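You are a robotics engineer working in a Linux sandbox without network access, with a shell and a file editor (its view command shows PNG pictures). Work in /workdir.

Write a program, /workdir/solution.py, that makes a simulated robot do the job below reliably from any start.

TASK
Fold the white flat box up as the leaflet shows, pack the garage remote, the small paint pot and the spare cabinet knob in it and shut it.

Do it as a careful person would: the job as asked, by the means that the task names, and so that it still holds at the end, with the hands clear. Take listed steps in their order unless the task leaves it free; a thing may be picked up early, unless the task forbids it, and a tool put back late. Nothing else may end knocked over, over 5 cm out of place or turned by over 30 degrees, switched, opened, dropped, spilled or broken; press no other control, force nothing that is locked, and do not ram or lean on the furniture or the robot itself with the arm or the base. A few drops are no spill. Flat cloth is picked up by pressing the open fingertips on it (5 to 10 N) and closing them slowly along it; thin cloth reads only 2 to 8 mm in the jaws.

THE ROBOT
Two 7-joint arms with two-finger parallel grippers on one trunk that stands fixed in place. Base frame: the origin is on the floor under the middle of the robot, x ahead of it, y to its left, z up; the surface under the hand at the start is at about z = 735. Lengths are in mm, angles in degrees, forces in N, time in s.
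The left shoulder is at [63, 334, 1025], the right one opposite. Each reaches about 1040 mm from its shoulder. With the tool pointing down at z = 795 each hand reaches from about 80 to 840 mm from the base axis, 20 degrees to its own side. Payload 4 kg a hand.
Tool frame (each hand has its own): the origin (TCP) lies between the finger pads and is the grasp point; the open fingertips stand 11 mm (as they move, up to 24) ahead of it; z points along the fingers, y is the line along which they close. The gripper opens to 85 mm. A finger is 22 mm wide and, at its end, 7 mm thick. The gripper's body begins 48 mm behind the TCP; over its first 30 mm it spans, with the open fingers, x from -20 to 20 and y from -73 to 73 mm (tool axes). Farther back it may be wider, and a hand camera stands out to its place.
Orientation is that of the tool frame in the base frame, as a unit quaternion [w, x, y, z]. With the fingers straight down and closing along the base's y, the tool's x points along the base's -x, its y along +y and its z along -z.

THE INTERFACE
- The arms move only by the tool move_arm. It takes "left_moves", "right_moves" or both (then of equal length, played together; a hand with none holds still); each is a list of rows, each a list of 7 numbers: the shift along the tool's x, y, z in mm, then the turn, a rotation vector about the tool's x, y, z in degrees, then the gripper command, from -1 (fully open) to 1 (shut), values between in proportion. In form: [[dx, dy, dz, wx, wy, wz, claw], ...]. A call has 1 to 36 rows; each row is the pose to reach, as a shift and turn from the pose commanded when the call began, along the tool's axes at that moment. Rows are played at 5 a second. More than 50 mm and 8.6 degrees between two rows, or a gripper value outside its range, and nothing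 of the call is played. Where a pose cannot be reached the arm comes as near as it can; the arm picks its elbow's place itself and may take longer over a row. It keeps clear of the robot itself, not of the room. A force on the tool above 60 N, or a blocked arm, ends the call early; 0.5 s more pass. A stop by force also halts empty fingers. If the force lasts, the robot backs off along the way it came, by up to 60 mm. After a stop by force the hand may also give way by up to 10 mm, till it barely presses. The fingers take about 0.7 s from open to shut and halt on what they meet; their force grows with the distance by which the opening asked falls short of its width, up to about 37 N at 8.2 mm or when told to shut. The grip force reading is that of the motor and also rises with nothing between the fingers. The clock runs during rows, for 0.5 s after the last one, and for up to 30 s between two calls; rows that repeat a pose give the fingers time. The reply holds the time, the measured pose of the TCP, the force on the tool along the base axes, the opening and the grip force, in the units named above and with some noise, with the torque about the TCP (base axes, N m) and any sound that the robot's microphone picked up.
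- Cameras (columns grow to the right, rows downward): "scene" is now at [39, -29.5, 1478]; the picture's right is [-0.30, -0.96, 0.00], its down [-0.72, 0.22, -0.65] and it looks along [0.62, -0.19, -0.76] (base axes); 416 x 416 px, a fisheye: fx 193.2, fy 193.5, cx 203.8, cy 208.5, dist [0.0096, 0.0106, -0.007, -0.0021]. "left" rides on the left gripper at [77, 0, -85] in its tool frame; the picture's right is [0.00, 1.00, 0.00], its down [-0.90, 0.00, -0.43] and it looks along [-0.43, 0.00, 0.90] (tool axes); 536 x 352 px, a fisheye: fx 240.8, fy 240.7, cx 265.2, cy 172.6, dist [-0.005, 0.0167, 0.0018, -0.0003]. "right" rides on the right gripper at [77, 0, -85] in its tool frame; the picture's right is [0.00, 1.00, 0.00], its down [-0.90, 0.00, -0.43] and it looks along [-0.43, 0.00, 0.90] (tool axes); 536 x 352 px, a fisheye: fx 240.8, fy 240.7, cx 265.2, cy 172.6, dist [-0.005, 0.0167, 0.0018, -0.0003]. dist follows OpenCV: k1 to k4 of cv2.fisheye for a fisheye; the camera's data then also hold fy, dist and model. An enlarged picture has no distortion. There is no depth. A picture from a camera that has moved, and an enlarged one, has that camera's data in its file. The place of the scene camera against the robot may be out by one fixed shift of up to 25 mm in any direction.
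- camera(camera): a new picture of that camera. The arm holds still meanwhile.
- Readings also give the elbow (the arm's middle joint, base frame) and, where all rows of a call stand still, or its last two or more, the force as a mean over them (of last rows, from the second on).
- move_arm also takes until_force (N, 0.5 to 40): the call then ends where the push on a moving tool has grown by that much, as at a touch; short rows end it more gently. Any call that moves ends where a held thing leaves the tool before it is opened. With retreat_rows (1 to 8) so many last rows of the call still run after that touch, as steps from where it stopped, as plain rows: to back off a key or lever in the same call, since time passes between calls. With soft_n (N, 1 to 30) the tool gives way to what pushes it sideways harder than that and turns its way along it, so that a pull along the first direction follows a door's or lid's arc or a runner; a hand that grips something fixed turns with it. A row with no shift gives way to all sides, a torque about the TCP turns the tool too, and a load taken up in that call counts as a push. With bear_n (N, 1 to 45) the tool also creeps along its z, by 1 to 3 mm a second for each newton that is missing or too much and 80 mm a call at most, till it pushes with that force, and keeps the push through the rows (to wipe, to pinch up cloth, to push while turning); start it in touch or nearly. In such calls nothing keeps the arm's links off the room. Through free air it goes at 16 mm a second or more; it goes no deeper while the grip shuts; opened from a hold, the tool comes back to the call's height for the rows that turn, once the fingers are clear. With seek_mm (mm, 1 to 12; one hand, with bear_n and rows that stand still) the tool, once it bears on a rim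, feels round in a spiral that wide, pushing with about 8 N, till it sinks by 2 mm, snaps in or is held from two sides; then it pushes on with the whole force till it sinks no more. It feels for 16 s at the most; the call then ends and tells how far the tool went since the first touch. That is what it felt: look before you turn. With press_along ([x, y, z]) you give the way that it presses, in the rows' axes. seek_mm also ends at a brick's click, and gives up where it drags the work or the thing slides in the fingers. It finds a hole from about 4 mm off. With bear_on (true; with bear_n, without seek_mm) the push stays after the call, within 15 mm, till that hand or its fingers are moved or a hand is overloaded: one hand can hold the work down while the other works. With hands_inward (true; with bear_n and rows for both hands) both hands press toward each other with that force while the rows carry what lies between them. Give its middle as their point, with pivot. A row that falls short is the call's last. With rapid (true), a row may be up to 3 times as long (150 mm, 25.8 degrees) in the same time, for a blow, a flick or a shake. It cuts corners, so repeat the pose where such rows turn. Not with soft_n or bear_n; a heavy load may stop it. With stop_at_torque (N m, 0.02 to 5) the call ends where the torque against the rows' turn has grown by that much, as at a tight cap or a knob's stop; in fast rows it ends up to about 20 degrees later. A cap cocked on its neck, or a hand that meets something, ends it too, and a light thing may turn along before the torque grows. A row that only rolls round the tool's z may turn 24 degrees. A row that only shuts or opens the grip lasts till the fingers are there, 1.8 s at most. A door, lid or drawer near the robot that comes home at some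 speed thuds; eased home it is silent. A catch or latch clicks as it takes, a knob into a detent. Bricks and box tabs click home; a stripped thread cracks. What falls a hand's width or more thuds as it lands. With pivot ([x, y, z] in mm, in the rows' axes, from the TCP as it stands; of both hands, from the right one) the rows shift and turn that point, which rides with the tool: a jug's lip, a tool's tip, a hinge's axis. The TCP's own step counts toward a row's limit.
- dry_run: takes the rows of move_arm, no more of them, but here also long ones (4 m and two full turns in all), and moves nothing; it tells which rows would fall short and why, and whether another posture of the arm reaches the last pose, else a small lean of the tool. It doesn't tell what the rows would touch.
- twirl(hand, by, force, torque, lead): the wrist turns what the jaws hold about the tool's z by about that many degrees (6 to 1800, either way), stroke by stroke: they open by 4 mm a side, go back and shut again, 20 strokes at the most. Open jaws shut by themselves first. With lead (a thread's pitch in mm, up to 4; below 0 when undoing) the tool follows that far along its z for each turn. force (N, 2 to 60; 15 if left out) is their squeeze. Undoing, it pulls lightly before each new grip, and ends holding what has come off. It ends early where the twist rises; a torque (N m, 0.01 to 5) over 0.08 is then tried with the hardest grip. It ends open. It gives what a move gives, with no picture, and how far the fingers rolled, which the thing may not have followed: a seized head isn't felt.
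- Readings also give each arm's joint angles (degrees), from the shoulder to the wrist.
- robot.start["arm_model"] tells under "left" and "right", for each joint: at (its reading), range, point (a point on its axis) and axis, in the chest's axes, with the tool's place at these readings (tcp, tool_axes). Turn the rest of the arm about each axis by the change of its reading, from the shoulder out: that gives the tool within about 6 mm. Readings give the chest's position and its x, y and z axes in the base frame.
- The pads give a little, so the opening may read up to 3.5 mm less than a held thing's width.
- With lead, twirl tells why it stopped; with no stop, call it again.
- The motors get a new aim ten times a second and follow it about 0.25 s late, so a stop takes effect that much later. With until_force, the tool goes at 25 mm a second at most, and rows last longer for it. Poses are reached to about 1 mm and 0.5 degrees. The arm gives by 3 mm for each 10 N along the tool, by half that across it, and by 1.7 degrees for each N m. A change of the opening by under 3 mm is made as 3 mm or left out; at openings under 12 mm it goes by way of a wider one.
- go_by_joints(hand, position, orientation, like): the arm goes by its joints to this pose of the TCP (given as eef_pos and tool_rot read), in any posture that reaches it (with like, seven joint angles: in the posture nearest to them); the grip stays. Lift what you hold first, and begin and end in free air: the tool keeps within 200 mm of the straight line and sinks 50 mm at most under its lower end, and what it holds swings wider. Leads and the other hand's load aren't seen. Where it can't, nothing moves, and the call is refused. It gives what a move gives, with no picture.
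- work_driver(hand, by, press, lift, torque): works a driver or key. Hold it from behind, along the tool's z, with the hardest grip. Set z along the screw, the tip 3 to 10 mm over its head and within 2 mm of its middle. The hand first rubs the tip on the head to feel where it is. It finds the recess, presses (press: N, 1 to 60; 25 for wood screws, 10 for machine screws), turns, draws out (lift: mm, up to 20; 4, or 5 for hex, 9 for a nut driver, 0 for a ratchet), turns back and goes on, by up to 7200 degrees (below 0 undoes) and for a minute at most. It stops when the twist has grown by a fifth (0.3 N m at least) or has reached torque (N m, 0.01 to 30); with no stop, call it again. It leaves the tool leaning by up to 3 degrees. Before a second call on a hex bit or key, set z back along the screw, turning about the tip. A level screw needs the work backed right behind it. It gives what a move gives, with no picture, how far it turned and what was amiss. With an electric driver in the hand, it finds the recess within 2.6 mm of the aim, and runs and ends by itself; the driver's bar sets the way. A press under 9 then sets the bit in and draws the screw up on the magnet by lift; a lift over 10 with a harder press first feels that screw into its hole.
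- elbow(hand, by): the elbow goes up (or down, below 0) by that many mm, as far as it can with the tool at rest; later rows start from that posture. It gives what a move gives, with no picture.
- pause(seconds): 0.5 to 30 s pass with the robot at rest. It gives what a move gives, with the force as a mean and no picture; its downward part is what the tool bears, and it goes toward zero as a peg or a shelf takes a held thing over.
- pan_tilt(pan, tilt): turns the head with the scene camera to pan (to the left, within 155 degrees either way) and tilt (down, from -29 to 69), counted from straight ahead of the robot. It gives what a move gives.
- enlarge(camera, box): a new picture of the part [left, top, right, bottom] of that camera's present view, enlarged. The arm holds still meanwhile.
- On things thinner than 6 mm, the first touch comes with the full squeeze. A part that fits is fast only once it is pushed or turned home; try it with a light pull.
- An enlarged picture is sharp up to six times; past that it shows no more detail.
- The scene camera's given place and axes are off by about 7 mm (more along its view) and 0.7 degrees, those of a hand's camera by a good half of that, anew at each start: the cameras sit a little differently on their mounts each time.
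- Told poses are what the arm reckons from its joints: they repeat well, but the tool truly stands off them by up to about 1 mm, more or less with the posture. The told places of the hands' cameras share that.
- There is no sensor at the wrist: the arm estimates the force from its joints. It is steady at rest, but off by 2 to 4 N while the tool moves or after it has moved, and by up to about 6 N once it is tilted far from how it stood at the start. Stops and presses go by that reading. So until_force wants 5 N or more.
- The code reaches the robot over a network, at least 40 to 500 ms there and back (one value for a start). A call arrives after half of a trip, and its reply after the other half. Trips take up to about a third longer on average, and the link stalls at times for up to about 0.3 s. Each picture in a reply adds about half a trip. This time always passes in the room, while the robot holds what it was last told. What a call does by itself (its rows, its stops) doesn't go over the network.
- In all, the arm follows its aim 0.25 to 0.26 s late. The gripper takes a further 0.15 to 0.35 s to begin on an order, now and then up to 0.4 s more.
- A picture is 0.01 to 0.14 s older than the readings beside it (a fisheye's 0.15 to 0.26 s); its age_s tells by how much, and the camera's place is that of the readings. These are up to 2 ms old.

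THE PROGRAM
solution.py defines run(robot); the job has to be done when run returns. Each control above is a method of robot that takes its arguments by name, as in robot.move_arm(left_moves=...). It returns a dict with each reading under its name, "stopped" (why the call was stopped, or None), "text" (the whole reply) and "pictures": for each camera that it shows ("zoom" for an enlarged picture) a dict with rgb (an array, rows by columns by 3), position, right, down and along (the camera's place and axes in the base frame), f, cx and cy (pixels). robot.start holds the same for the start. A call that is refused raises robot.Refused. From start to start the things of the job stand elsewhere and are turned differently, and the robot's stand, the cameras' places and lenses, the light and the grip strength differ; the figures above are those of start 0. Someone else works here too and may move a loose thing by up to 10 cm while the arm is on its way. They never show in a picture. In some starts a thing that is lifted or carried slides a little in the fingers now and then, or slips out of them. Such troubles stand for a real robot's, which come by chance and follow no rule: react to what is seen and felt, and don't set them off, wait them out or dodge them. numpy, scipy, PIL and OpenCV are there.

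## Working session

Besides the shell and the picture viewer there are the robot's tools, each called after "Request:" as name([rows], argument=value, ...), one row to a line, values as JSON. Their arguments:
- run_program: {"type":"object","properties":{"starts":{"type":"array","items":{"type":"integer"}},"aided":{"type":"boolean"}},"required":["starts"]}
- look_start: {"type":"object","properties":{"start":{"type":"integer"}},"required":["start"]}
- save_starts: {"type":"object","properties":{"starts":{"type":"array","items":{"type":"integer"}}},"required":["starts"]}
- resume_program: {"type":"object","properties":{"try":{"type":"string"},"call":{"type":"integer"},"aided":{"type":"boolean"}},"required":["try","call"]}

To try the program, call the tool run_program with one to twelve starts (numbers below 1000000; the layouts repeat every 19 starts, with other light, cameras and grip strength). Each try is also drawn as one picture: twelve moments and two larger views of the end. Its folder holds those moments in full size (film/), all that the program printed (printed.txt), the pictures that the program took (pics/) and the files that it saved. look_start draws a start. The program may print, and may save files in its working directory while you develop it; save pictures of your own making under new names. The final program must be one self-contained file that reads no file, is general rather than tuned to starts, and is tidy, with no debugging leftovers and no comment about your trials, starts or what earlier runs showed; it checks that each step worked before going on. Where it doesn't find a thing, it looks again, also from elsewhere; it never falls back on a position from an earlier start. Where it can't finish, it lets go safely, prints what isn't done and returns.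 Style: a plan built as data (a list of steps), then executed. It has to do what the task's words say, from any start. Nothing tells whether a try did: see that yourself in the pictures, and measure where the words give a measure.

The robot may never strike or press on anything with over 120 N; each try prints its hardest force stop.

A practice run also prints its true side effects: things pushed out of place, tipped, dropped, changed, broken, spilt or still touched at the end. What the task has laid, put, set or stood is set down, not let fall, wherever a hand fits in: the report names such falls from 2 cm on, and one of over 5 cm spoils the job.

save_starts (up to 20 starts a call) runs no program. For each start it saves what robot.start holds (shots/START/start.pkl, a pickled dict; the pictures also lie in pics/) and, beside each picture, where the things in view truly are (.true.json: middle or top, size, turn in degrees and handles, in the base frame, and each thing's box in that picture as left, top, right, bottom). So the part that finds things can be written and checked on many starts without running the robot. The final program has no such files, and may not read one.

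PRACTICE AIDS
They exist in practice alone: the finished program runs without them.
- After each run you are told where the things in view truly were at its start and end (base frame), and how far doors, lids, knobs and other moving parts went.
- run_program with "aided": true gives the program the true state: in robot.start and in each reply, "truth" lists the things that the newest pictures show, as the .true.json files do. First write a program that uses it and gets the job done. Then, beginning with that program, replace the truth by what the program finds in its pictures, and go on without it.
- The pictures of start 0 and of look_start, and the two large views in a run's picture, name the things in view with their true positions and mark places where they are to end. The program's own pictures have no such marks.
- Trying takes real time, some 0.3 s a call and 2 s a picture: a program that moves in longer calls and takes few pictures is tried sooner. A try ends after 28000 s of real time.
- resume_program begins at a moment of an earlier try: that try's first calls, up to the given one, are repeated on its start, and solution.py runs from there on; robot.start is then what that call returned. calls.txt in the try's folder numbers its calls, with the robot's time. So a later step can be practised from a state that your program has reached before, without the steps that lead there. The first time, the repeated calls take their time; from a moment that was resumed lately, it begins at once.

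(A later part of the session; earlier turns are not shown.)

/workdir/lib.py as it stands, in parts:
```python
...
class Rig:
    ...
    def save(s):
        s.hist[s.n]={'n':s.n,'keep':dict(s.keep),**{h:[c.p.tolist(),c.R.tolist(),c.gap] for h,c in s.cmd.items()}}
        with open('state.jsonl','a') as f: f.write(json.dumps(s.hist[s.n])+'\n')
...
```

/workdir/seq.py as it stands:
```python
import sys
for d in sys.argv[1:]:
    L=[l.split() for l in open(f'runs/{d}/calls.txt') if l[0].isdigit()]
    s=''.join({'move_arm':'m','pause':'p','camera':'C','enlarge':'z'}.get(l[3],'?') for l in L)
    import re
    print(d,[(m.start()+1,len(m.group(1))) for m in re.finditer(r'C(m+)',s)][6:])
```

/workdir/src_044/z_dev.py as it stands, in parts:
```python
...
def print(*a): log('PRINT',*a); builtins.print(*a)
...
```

Request:
run_program(starts=[50,51,52,53,54,55,56])

```text
start 50: the program ran to its end; ended at 1163 s after 423 calls; force stops 0; side effects: none; picture: runs/046_start50/film.png
truly, at the start (base frame, mm): white flat box middle [433.0, 184.0, 736.0], turned 171.0 degrees; garage remote middle [495.0, 456.0, 743.0], turned 0.0 degrees; white flat box inside top [433.0, 182.0, 738.0], turned 171.0 degrees; small paint pot middle [520.0, -408.0, 748.0], turned 108.0 degrees; spare cabinet knob middle [584.0, 455.0, 747.0], turned -11.0 degrees; white flat box lid middle [397.0, -45.0, 736.0], turned to 0.0 degrees (shut 90.0, open 0.0); white flat box inner wall middle [461.0, 359.0, 736.0], turned to -0.0 degrees (shut 90.0, open 0.0); white flat box wall top middle [456.0, 330.0, 736.0], turned to -0.0 degrees (shut 90.0, open 0.0); white flat box right lid wing middle [295.0, -32.0, 736.0], turned to 0.0 degrees (shut 90.0, open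 0.0); white flat box back wall middle [415.0, 67.0, 736.0], turned to -0.0 degrees (shut 90.0, open 0.0); white flat box front wall middle [452.0, 300.0, 736.0], turned to -0.0 degrees (shut 90.0, open 0.0); white flat box right back ear middle [303.0, 85.0, 736.0], turned to 0.0 degrees (shut 90.0, open 0.0); white flat box right front ear middle [340.0, 317.0, 736.0], turned to -0.0 degrees (shut 90.0, open 0.0); white flat box left lid wing middle [498.0, -64.0, 736.0], turned to 0.0 degrees (shut 90.0, open 0.0); white flat box lid flap middle [380.0, -152.0, 736.0], turned to 0.0 degrees (shut 90.0, open 0.0); white flat box left back ear middle [526.0, 50.0, 736.0], turned to 0.0 degrees (shut 90.0, open 0.0)
truly, at the end (base frame, mm): white flat box middle [445.0, 72.0, 736.0], turned 180.0 degrees; garage remote middle [415.0, 48.0, 746.0], turned -90.0 degrees; white flat box inside top [445.0, 70.0, 738.0], turned 180.0 degrees; small paint pot middle [490.0, 64.0, 751.0], turned 108.0 degrees; spare cabinet knob middle [418.0, 111.0, 751.0], turned -90.0 degrees; white flat box wall top middle [445.0, 160.0, 790.0], turned to 90.1 degrees (shut 90.0, open 0.0); white flat box front wall middle [445.0, 164.0, 763.0], turned to 89.5 degrees (shut 90.0, open 0.0); white flat box inner wall middle [445.0, 157.0, 763.0], turned to 89.2 degrees (shut 90.0, open 0.0)
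truly, parts that move: white flat box lid turns from 90 (shut) to 0 (open) degrees: 0 at the start, 0 to 94.4 on the way, 94.4 at the end; white flat box inner wall turns from 90 (shut) to 0 (open) degrees: -0 at the start, -0 to 107.5 on the way, 89.2 at the end; white flat box wall top turns from 90 (shut) to 0 (open) degrees: -0 at the start, -0.1 to 98.3 on the way, 90.1 at the end; white flat box right lid wing turns from 90 (shut) to 0 (open) degrees: 0 at the start, 0 to 153.7 on the way, 92 at the end; white flat box back wall turns from 90 (shut) to 0 (open) degrees: -0 at the start, -0.8 to 90.6 on the way, 87.8 at the end; white flat box front wall turns from 90 (shut) to 0 (open) degrees: -0 at the start, -1.4 to 90.7 on the way, 89.5 at the end; white flat box right back ear turns from 90 (shut) to 0 (open) degrees: 0 at the start, -17.1 to 157.2 on the way, 90.3 at the end; white flat box right front ear turns from 90 (shut) to 0 (open) degrees: -0 at the start, -17.1 to 156.5 on the way, 89.6 at the end
The box is folded, packed and shut.

start 51: the program ran to its end; ended at 1258 s after 424 calls; force stops 0; side effects: none; picture: runs/046_start51/film.png
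truly, at the start (base frame, mm): white flat box middle [458.0, 96.0, 736.0], turned -160.0 degrees; garage remote middle [659.0, 288.0, 743.0], turned -144.0 degrees; white flat box inside top [458.0, 94.0, 738.0], turned -160.0 degrees; small paint pot middle [560.0, -407.0, 748.0], turned 110.0 degrees; spare cabinet knob middle [543.0, 373.0, 747.0], turned 60.0 degrees; white flat box right lid wing middle [441.0, -160.0, 736.0], turned to 0.0 degrees (shut 90.0, open 0.0); white flat box right back ear middle [392.0, -53.0, 736.0], turned to 0.0 degrees (shut 90.0, open 0.0); white flat box lid middle [536.0, -122.0, 736.0], turned to 0.0 degrees (shut 90.0, open 0.0); white flat box back wall middle [498.0, -15.0, 736.0], turned to -0.0 degrees (shut 90.0, open 0.0); white flat box lid flap middle [573.0, -224.0, 736.0], turned to 0.0 degrees (shut 90.0, open 0.0); white flat box left front ear middle [524.0, 245.0, 736.0], turned to -0.0 degrees (shut 90.0, open 0.0); white flat box inner wall middle [397.0, 263.0, 736.0], turned to -0.0 degrees (shut 90.0, open 0.0); white flat box left lid wing middle [634.0, -90.0, 736.0], turned to 0.0 degrees (shut 90.0, open 0.0); white flat box right side middle [351.0, 57.0, 736.0], turned to 0.0 degrees (shut 90.0, open 0.0); white flat box wall top middle [407.0, 235.0, 736.0], turned to -0.0 degrees (shut 90.0, open 0.0); white flat box left back ear middle [604.0, 24.0, 736.0], turned to 0.0 degrees (shut 90.0, open 0.0)
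truly, at the end (base frame, mm): white flat box middle [445.0, 69.0, 736.0], turned -179.0 degrees; garage remote middle [417.0, 45.0, 746.0], turned -89.0 degrees; white flat box inside top [445.0, 68.0, 738.0], turned -179.0 degrees; small paint pot middle [490.0, 62.0, 751.0], turned 111.0 degrees; spare cabinet knob middle [417.0, 108.0, 751.0], turned 1.0 degrees; white flat box wall top middle [444.0, 158.0, 790.0], turned to 89.6 degrees (shut 90.0, open 0.0); white flat box front wall middle [443.0, 161.0, 763.0], turned to 89.5 degrees (shut 90.0, open 0.0); white flat box inner wall middle [444.0, 154.0, 763.0], turned to 89.7 degrees (shut 90.0, open 0.0)
truly, parts that move: white flat box right lid wing turns from 90 (shut) to 0 (open) degrees: 0 at the start, 0 to 152.8 on the way, 91.3 at the end; white flat box right back ear turns from 90 (shut) to 0 (open) degrees: 0 at the start, -14.9 to 156.9 on the way, 89.6 at the end; white flat box lid turns from 90 (shut) to 0 (open) degrees: 0 at the start, 0 to 94.4 on the way, 94.4 at the end; white flat box back wall turns from 90 (shut) to 0 (open) degrees: -0 at the start, -1.2 to 90.6 on the way, 87.8 at the end; white flat box lid flap turns from 90 (shut) to 0 (open) degrees: 0 at the start, 0 to 121.8 on the way, 85.4 at the end; white flat box left front ear turns from 90 (shut) to 0 (open) degrees: -0 at the start, -17.5 to 157 on the way, 89.6 at the end; white flat box inner wall turns from 90 (shut) to 0 (open) degrees: -0 at the start, -0 to 109.4 on the way, 89.7 at the end; white flat box left lid wing turns from 90 (shut) to 0 (open) degrees: 0 at the start, 0 to 154.8 on the way, 91.6 at the end
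The box is folded, packed and shut.

start 52: the program ran to its end; ended at 1186 s after 455 calls; force stops 0; side effects: none; picture: runs/046_start52/film.png
truly, at the start (base frame, mm): white flat box middle [481.0, 73.0, 736.0], turned 159.0 degrees; garage remote middle [438.0, 339.0, 743.0], turned 28.0 degrees; white flat box inside top [481.0, 71.0, 738.0], turned 159.0 degrees; small paint pot middle [449.0, -503.0, 748.0], turned -78.0 degrees; spare cabinet knob middle [603.0, 313.0, 747.0], turned 6.0 degrees; white flat box left lid wing middle [494.0, -183.0, 736.0], turned to 0.0 degrees (shut 90.0, open 0.0); white flat box left back ear middle [545.0, -77.0, 736.0], turned to 0.0 degrees (shut 90.0, open 0.0); white flat box lid middle [399.0, -144.0, 736.0], turned to 0.0 degrees (shut 90.0, open 0.0); white flat box inner wall middle [544.0, 239.0, 736.0], turned to -0.0 degrees (shut 90.0, open 0.0); white flat box lid flap middle [361.0, -245.0, 736.0], turned to 0.0 degrees (shut 90.0, open 0.0); white flat box back wall middle [439.0, -38.0, 736.0], turned to -0.0 degrees (shut 90.0, open 0.0); white flat box wall top middle [534.0, 211.0, 736.0], turned to -0.0 degrees (shut 90.0, open 0.0); white flat box right front ear middle [417.0, 223.0, 736.0], turned to -0.0 degrees (shut 90.0, open 0.0); white flat box front wall middle [523.0, 183.0, 736.0], turned to -0.0 degrees (shut 90.0, open 0.0); white flat box right lid wing middle [302.0, -111.0, 736.0], turned to 0.0 degrees (shut 90.0, open 0.0); white flat box left side middle [587.0, 33.0, 736.0], turned to 0.0 degrees (shut 90.0, open 0.0)
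truly, at the end (base frame, mm): white flat box middle [442.0, 70.0, 736.0], turned 180.0 degrees; garage remote middle [413.0, 48.0, 746.0], turned 90.0 degrees; white flat box inside top [442.0, 68.0, 738.0], turned 180.0 degrees; small paint pot middle [485.0, 63.0, 751.0], turned -78.0 degrees; spare cabinet knob middle [415.0, 111.0, 751.0], turned 90.0 degrees; white flat box wall top middle [443.0, 158.0, 790.0], turned to 89.6 degrees (shut 90.0, open 0.0); white flat box front wall middle [443.0, 162.0, 763.0], turned to 89.5 degrees (shut 90.0, open 0.0); white flat box inner wall middle [443.0, 154.0, 763.0], turned to 89.6 degrees (shut 90.0, open 0.0)
truly, parts that move: white flat box left lid wing turns from 90 (shut) to 0 (open) degrees: 0 at the start, 0 to 154.5 on the way, 92.6 at the end; white flat box left back ear turns from 90 (shut) to 0 (open) degrees: 0 at the start, -14.5 to 156.9 on the way, 92.8 at the end; white flat box lid turns from 90 (shut) to 0 (open) degrees: 0 at the start, 0 to 93.9 on the way, 93.9 at the end; white flat box inner wall turns from 90 (shut) to 0 (open) degrees: -0 at the start, -0 to 108.4 on the way, 89.6 at the end; white flat box lid flap turns from 90 (shut) to 0 (open) degrees: 0 at the start, 0 to 125 on the way, 85.9 at the end; white flat box back wall turns from 90 (shut) to 0 (open) degrees: -0 at the start, -1.5 to 90.6 on the way, 88.1 at the end; white flat box wall top turns from 90 (shut) to 0 (open) degrees: -0 at the start, -0.2 to 98.5 on the way, 89.6 at the end; white flat box right front ear turns from 90 (shut) to 0 (open) degrees: -0 at the start, -17.2 to 156.3 on the way, 89.6 at the end
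The box is folded, packed and shut.

start 53: the program ran to its end; ended at 1398 s after 467 calls; force stops 0; side effects: none; picture: runs/046_start53/film.png
truly, at the start (base frame, mm): white flat box middle [585.0, 58.0, 736.0], turned 164.0 degrees; garage remote middle [617.0, 343.0, 743.0], turned -84.0 degrees; white flat box inside top [585.0, 57.0, 738.0], turned 164.0 degrees; small paint pot middle [762.0, -371.0, 748.0], turned -43.0 degrees; spare cabinet knob middle [479.0, 293.0, 747.0], turned -118.0 degrees; white flat box lid middle [522.0, -164.0, 736.0], turned to 0.0 degrees (shut 90.0, open 0.0); white flat box right lid wing middle [422.0, -139.0, 736.0], turned to 0.0 degrees (shut 90.0, open 0.0); white flat box left lid wing middle [619.0, -196.0, 736.0], turned to 0.0 degrees (shut 90.0, open 0.0); white flat box back wall middle [553.0, -55.0, 736.0], turned to -0.0 degrees (shut 90.0, open 0.0); white flat box lid flap middle [492.0, -268.0, 736.0], turned to 0.0 degrees (shut 90.0, open 0.0); white flat box right back ear middle [444.0, -23.0, 736.0], turned to 0.0 degrees (shut 90.0, open 0.0); white flat box left back ear middle [662.0, -86.0, 736.0], turned to 0.0 degrees (shut 90.0, open 0.0); white flat box right front ear middle [509.0, 203.0, 736.0], turned to -0.0 degrees (shut 90.0, open 0.0); white flat box inner wall middle [634.0, 229.0, 736.0], turned to -0.0 degrees (shut 90.0, open 0.0); white flat box wall top middle [626.0, 201.0, 736.0], turned to -0.0 degrees (shut 90.0, open 0.0); white flat box front wall middle [618.0, 172.0, 736.0], turned to -0.0 degrees (shut 90.0, open 0.0)
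truly, at the end (base frame, mm): white flat box middle [476.0, 71.0, 736.0], turned 180.0 degrees; garage remote middle [447.0, 48.0, 746.0], turned -90.0 degrees; white flat box inside top [476.0, 69.0, 738.0], turned 180.0 degrees; small paint pot middle [520.0, 63.0, 751.0], turned 77.0 degrees; spare cabinet knob middle [449.0, 113.0, 751.0], turned 180.0 degrees; white flat box wall top middle [476.0, 159.0, 790.0], turned to 88.9 degrees (shut 90.0, open 0.0); white flat box front wall middle [476.0, 163.0, 763.0], turned to 89.5 degrees (shut 90.0, open 0.0); white flat box inner wall middle [476.0, 156.0, 763.0], turned to 90.3 degrees (shut 90.0, open 0.0)
truly, parts that move: white flat box lid turns from 90 (shut) to 0 (open) degrees: 0 at the start, -0.1 to 94.2 on the way, 94.2 at the end; white flat box right lid wing turns from 90 (shut) to 0 (open) degrees: 0 at the start, 0 to 155.4 on the way, 92.5 at the end; white flat box left lid wing turns from 90 (shut) to 0 (open) degrees: 0 at the start, 0 to 153.9 on the way, 91.9 at the end; white flat box back wall turns from 90 (shut) to 0 (open) degrees: -0 at the start, -0.7 to 90.6 on the way, 87.7 at the end; white flat box lid flap turns from 90 (shut) to 0 (open) degrees: 0 at the start, 0 to 123 on the way, 85.6 at the end; white flat box right back ear turns from 90 (shut) to 0 (open) degrees: 0 at the start, -20.6 to 157.3 on the way, 89.6 at the end; white flat box left back ear turns from 90 (shut) to 0 (open) degrees: 0 at the start, -21.1 to 157.7 on the way, 89.6 at the end; white flat box right front ear turns from 90 (shut) to 0 (open) degrees: -0 at the start, -20.6 to 156.8 on the way, 89.6 at the end
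The box is folded, packed and shut.

start 54: the program ran to its end; ended at 1198 s after 463 calls; force stops 0; side effects: none; picture: runs/046_start54/film.png
truly, at the start (base frame, mm): white flat box middle [500.0, 71.0, 736.0], turned -157.0 degrees; garage remote middle [417.0, 379.0, 743.0], turned -51.0 degrees; white flat box inside top [500.0, 70.0, 738.0], turned -157.0 degrees; small paint pot middle [539.0, -398.0, 748.0], turned -84.0 degrees; spare cabinet knob middle [551.0, 333.0, 747.0], turned 60.0 degrees; white flat box inner wall middle [430.0, 235.0, 736.0], turned to -0.0 degrees (shut 90.0, open 0.0); white flat box wall top middle [442.0, 208.0, 736.0], turned to -0.0 degrees (shut 90.0, open 0.0); white flat box right back ear middle [441.0, -81.0, 736.0], turned to 0.0 degrees (shut 90.0, open 0.0); white flat box front wall middle [454.0, 180.0, 736.0], turned to -0.0 degrees (shut 90.0, open 0.0); white flat box left front ear middle [558.0, 224.0, 736.0], turned to -0.0 degrees (shut 90.0, open 0.0); white flat box back wall middle [546.0, -38.0, 736.0], turned to -0.0 degrees (shut 90.0, open 0.0); white flat box right side middle [395.0, 27.0, 736.0], turned to 0.0 degrees (shut 90.0, open 0.0); white flat box right lid wing middle [496.0, -185.0, 736.0], turned to 0.0 degrees (shut 90.0, open 0.0); white flat box lid middle [590.0, -142.0, 736.0], turned to 0.0 degrees (shut 90.0, open 0.0); white flat box right front ear middle [350.0, 136.0, 736.0], turned to -0.0 degrees (shut 90.0, open 0.0); white flat box left side middle [604.0, 115.0, 736.0], turned to 0.0 degrees (shut 90.0, open 0.0)
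truly, at the end (base frame, mm): white flat box middle [446.0, 74.0, 736.0], turned -179.0 degrees; garage remote middle [418.0, 51.0, 746.0], turned -89.0 degrees; white flat box inside top [446.0, 72.0, 738.0], turned -179.0 degrees; small paint pot middle [492.0, 67.0, 751.0], turned -83.0 degrees; spare cabinet knob middle [418.0, 115.0, 751.0], turned 1.0 degrees; white flat box wall top middle [445.0, 162.0, 790.0], turned to 89.2 degrees (shut 90.0, open 0.0); white flat box front wall middle [445.0, 166.0, 763.0], turned to 89.5 degrees (shut 90.0, open 0.0); white flat box inner wall middle [445.0, 158.0, 763.0], turned to 90.0 degrees (shut 90.0, open 0.0)
truly, parts that move: white flat box inner wall turns from 90 (shut) to 0 (open) degrees: -0 at the start, -0 to 107.2 on the way, 90 at the end; white flat box wall top turns from 90 (shut) to 0 (open) degrees: -0 at the start, -0.2 to 98.5 on the way, 89.2 at the end; white flat box right back ear turns from 90 (shut) to 0 (open) degrees: 0 at the start, -17.7 to 156.1 on the way, 90.1 at the end; white flat box front wall turns from 90 (shut) to 0 (open) degrees: -0 at the start, -0.3 to 90.7 on the way, 89.5 at the end; white flat box left front ear turns from 90 (shut) to 0 (open) degrees: -0 at the start, -18.8 to 157.6 on the way, 89.6 at the end; white flat box back wall turns from 90 (shut) to 0 (open) degrees: -0 at the start, -1.5 to 90.6 on the way, 87.8 at the end; white flat box right side turns from 90 (shut) to 0 (open) degrees: 0 at the start, 0 to 142.5 on the way, 89.6 at the end; white flat box right lid wing turns from 90 (shut) to 0 (open) degrees: 0 at the start, 0 to 153.3 on the way, 91.8 at the end
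pack the garage remote: the garage remote is not in the fingers
The box is folded, packed and shut.

start 55: the program ran to its end; ended at 1325 s after 530 calls; force stops 0; side effects: none; picture: runs/046_start55/film.png
truly, at the start (base frame, mm): white flat box middle [440.0, -1.0, 736.0], turned 148.0 degrees; garage remote middle [622.0, 358.0, 743.0], turned 147.0 degrees; white flat box inside top [439.0, -3.0, 738.0], turned 148.0 degrees; small paint pot middle [435.0, -384.0, 748.0], turned 41.0 degrees; spare cabinet knob middle [394.0, 300.0, 747.0], turned 84.0 degrees; white flat box left back ear middle [474.0, -161.0, 736.0], turned to 0.0 degrees (shut 90.0, open 0.0); white flat box back wall middle [377.0, -102.0, 736.0], turned to -0.0 degrees (shut 90.0, open 0.0); white flat box left side middle [536.0, -61.0, 736.0], turned to 0.0 degrees (shut 90.0, open 0.0); white flat box right front ear middle [406.0, 158.0, 736.0], turned to -0.0 degrees (shut 90.0, open 0.0); white flat box left lid wing middle [403.0, -255.0, 736.0], turned to 0.0 degrees (shut 90.0, open 0.0); white flat box lid middle [318.0, -198.0, 736.0], turned to 0.0 degrees (shut 90.0, open 0.0); white flat box wall top middle [518.0, 125.0, 736.0], turned to -0.0 degrees (shut 90.0, open 0.0); white flat box inner wall middle [533.0, 150.0, 736.0], turned to -0.0 degrees (shut 90.0, open 0.0); white flat box front wall middle [502.0, 99.0, 736.0], turned to -0.0 degrees (shut 90.0, open 0.0); white flat box right back ear middle [282.0, -41.0, 736.0], turned to 0.0 degrees (shut 90.0, open 0.0); leaflet middle [732.0, -84.0, 868.0], turned -90.0 degrees
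truly, at the end (base frame, mm): white flat box middle [417.0, 66.0, 736.0], turned -179.0 degrees; garage remote middle [389.0, 43.0, 746.0], turned 91.0 degrees; white flat box inside top [417.0, 65.0, 738.0], turned -179.0 degrees; small paint pot middle [462.0, 60.0, 751.0], turned 43.0 degrees; spare cabinet knob middle [388.0, 109.0, 750.0], turned 1.0 degrees; white flat box wall top middle [416.0, 155.0, 790.0], turned to 89.7 degrees (shut 90.0, open 0.0); white flat box front wall middle [416.0, 158.0, 763.0], turned to 89.5 degrees (shut 90.0, open 0.0); white flat box inner wall middle [416.0, 151.0, 763.0], turned to 89.5 degrees (shut 90.0, open 0.0)
truly, parts that move: white flat box left back ear turns from 90 (shut) to 0 (open) degrees: 0 at the start, -17.5 to 157.4 on the way, 89.5 at the end; white flat box back wall turns from 90 (shut) to 0 (open) degrees: -0 at the start, -0.6 to 90.6 on the way, 87.7 at the end; white flat box left side turns from 90 (shut) to 0 (open) degrees: 0 at the start, 0 to 142.4 on the way, 89.6 at the end; white flat box right front ear turns from 90 (shut) to 0 (open) degrees: -0 at the start, -18.2 to 156.6 on the way, 89.6 at the end; white flat box left lid wing turns from 90 (shut) to 0 (open) degrees: 0 at the start, 0 to 154 on the way, 91.9 at the end; white flat box lid turns from 90 (shut) to 0 (open) degrees: 0 at the start, 0 to 94.3 on the way, 94.3 at the end; white flat box wall top turns from 90 (shut) to 0 (open) degrees: -0 at the start, -0.2 to 98.5 on the way, 89.7 at the end; white flat box inner wall turns from 90 (shut) to 0 (open) degrees: -0 at the start, -0 to 109.1 on the way, 89.5 at the end
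make room round the blank: the small paint pot is not in the fingers
pack the spare cabinet knob: the spare cabinet knob is not in the fingers
The box is folded, packed and shut.

start 56: the program ran to its end; ended at 1397 s after 468 calls; force stops 0; side effects: none; picture: runs/046_start56/film.png
truly, at the start (base frame, mm): white flat box middle [452.0, 52.0, 736.0], turned 162.0 degrees; garage remote middle [633.0, 207.0, 743.0], turned 167.0 degrees; white flat box inside top [452.0, 51.0, 738.0], turned 162.0 degrees; small paint pot middle [598.0, -380.0, 748.0], turned -122.0 degrees; spare cabinet knob middle [539.0, 378.0, 747.0], turned 25.0 degrees; white flat box inner wall middle [508.0, 221.0, 736.0], turned to -0.0 degrees (shut 90.0, open 0.0); white flat box wall top middle [499.0, 193.0, 736.0], turned to -0.0 degrees (shut 90.0, open 0.0); white flat box front wall middle [489.0, 164.0, 736.0], turned to -0.0 degrees (shut 90.0, open 0.0); white flat box right front ear middle [382.0, 199.0, 736.0], turned to -0.0 degrees (shut 90.0, open 0.0); white flat box left back ear middle [522.0, -95.0, 736.0], turned to 0.0 degrees (shut 90.0, open 0.0); white flat box left lid wing middle [476.0, -203.0, 736.0], turned to 0.0 degrees (shut 90.0, open 0.0); white flat box left front ear middle [596.0, 128.0, 736.0], turned to -0.0 degrees (shut 90.0, open 0.0); leaflet middle [753.0, -82.0, 868.0], turned -82.0 degrees; white flat box back wall middle [415.0, -60.0, 736.0], turned to -0.0 degrees (shut 90.0, open 0.0); white flat box lid middle [379.0, -167.0, 736.0], turned to 0.0 degrees (shut 90.0, open 0.0); white flat box left side middle [559.0, 16.0, 736.0], turned to 0.0 degrees (shut 90.0, open 0.0)
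truly, at the end (base frame, mm): white flat box middle [412.0, 67.0, 736.0], turned -180.0 degrees; garage remote middle [383.0, 43.0, 746.0], turned 90.0 degrees; white flat box inside top [412.0, 65.0, 738.0], turned -180.0 degrees; small paint pot middle [457.0, 60.0, 751.0], turned -122.0 degrees; spare cabinet knob middle [384.0, 107.0, 751.0], turned 90.0 degrees; white flat box wall top middle [411.0, 156.0, 790.0], turned to 89.7 degrees (shut 90.0, open 0.0); white flat box front wall middle [411.0, 159.0, 763.0], turned to 89.5 degrees (shut 90.0, open 0.0); white flat box inner wall middle [411.0, 152.0, 763.0], turned to 89.5 degrees (shut 90.0, open 0.0); white flat box left front ear middle [468.0, 156.0, 763.0], turned to 89.6 degrees (shut 90.0, open 0.0)
truly, parts that move: white flat box inner wall turns from 90 (shut) to 0 (open) degrees: -0 at the start, -0 to 107.8 on the way, 89.5 at the end; white flat box wall top turns from 90 (shut) to 0 (open) degrees: -0 at the start, -0.2 to 98.5 on the way, 89.7 at the end; white flat box front wall turns from 90 (shut) to 0 (open) degrees: -0 at the start, -0.8 to 90.6 on the way, 89.5 at the end; white flat box right front ear turns from 90 (shut) to 0 (open) degrees: -0 at the start, -17.8 to 156.2 on the way, 89.6 at the end; white flat box left back ear turns from 90 (shut) to 0 (open) degrees: 0 at the start, -18.8 to 157.8 on the way, 90 at the end; white flat box left lid wing turns from 90 (shut) to 0 (open) degrees: 0 at the start, 0 to 153.9 on the way, 92.1 at the end; white flat box left front ear turns from 90 (shut) to 0 (open) degrees: -0 at the start, -18.9 to 156.5 on the way, 89.6 at the end; white flat box back wall turns from 90 (shut) to 0 (open) degrees: -0 at the start, -0.4 to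 90.6 on the way, 87.8 at the end
The box is folded, packed and shut.
```

```bash
cd /workdir; python3 seq.py 046_start54 046_start55; for s in 54 55; do ls runs/046_start$s/pics | grep -E "(left|right).png" | tail -n +9 | tr '\n' ' '; echo; done; python3 - <<'E'
import glob,os
from PIL import Image,ImageDraw
ds=sorted(glob.glob('runs/046_*')); S=220; M=Image.new('RGB',(S*7,S*2))
for k,d in enumerate(ds):
    z=sorted(glob.glob(d+'/pics/*_zoom.png'),key=lambda f:int(os.path.basename(f).split('_')[0]))
    for r,f in enumerate((z[-4],z[-2])):
        im=Image.open(f).convert('RGB').resize((S,S)); ImageDraw.Draw(im).text((4,4),d.split('_')[1],fill=(255,255,0)); M.paste(im,(S*k,S*r))
M.save('v/a.png')
E
```

```text
046_start54 [(45, 11), (365, 7), (380, 12), (400, 12), (420, 12)]
046_start55 [(45, 10), (63, 11), (80, 11), (429, 12), (449, 12), (469, 10), (487, 12)]
054_left.png 412_left.png 427_left.png 448_right.png 469_left.png 
053_right.png 075_right.png 096_left.png 480_left.png 501_right.png 521_left.png 540_left.png 
```

View /workdir/v/a.png

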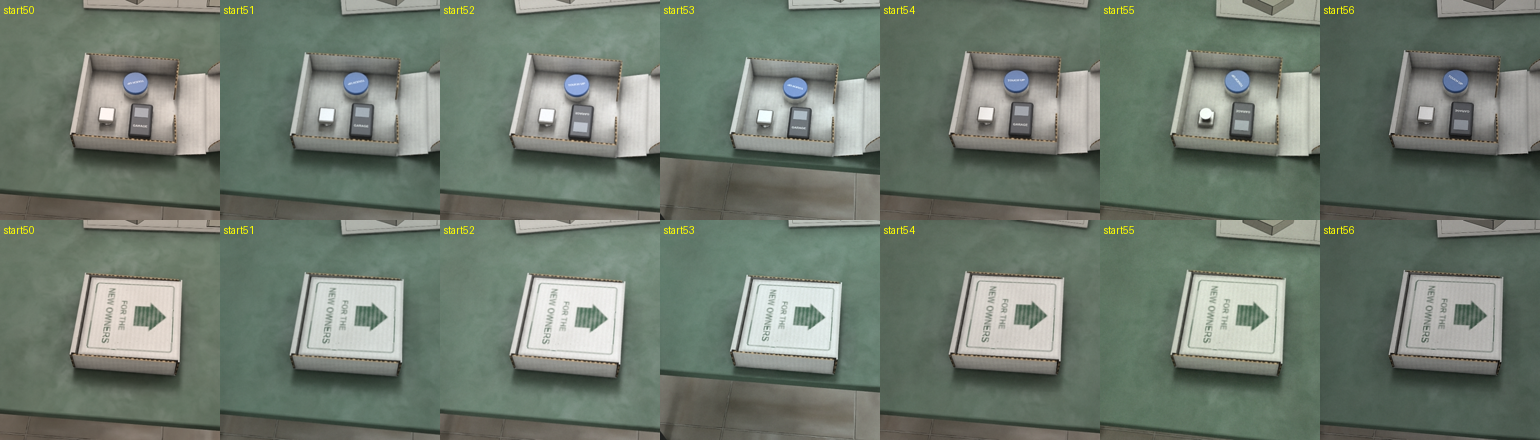

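```bash
cd /workdir; python3 - <<'E'
import json
from PIL import Image,ImageDraw
ev=[('045_start38','454_right','472_right'),('045_start42','056_left','079_left'),('045_start44','436_left','452_left'),('046_start54','412_left','427_left'),('046_start55','053_right','075_right'),('046_start55','521_left','540_left')]
M=Image.new('RGB',(268*6,176*2))
for k,(d,a,b) in enumerate(ev):
    print(d,[[round(x) for x in json.load(open(f'runs/{d}/pics/{n}.json'))['position'][:2]] for n in (a,b)])
    for r,n in enumerate((a,b)):
        im=Image.open(f'runs/{d}/pics/{n}.png').convert('RGB').resize((268,176)); ImageDraw.Draw(im).text((60,2),d[4:]+' '+n,fill=(255,255,0)); M.paste(im,(268*k,176*r))
M.save('v/a.png')
E
md5sum solution.py runs/046_start56/solution.py runs/045_start38/solution.py; grep -nE "open\(|pickle|truth|DROP|dev layer|start [0-9]|print\(" solution.py
```

```text
045_start38 [[482, -434], [570, -354]]
045_start42 [[497, 243], [495, 389]]
045_start44 [[446, 402], [516, 383]]
046_start54 [[461, 388], [379, 375]]
046_start55 [[474, -389], [477, -415]]
046_start55 [[436, 367], [489, 222]]
e0c2b87b33dc3e30f6826c7d63d0aa55  solution.py
e0c2b87b33dc3e30f6826c7d63d0aa55  runs/046_start56/solution.py
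e0c2b87b33dc3e30f6826c7d63d0aa55  runs/045_start38/solution.py
908:def footprint(job, name):
926:        allowed &= grid.distance(grid.fill(footprint(job, other) for other in job.packed)) > 8
988:    off_obstacles = MAP.distance(standing(job) | MAP.fill(footprint(job, other) for other in job.packed))
1610:            print(f"{step.what}: {trouble}")
1616:                print(f"{step.what}: {further}")
1624:            print("Not done:", "; ".join(left.what for left in PLAN[number:]))
1626:    print("The box is folded, packed and shut.")
```

View /workdir/v/a.png

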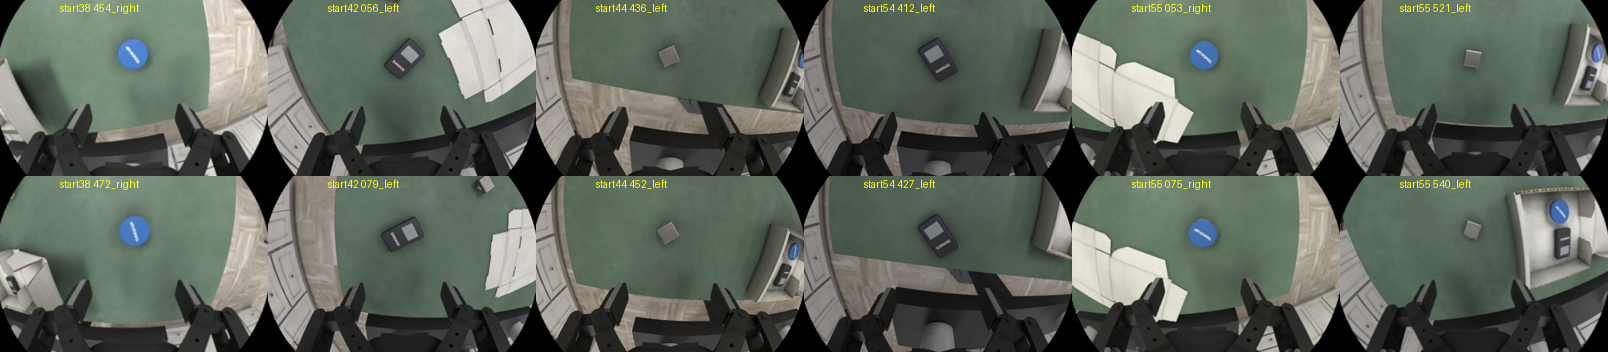

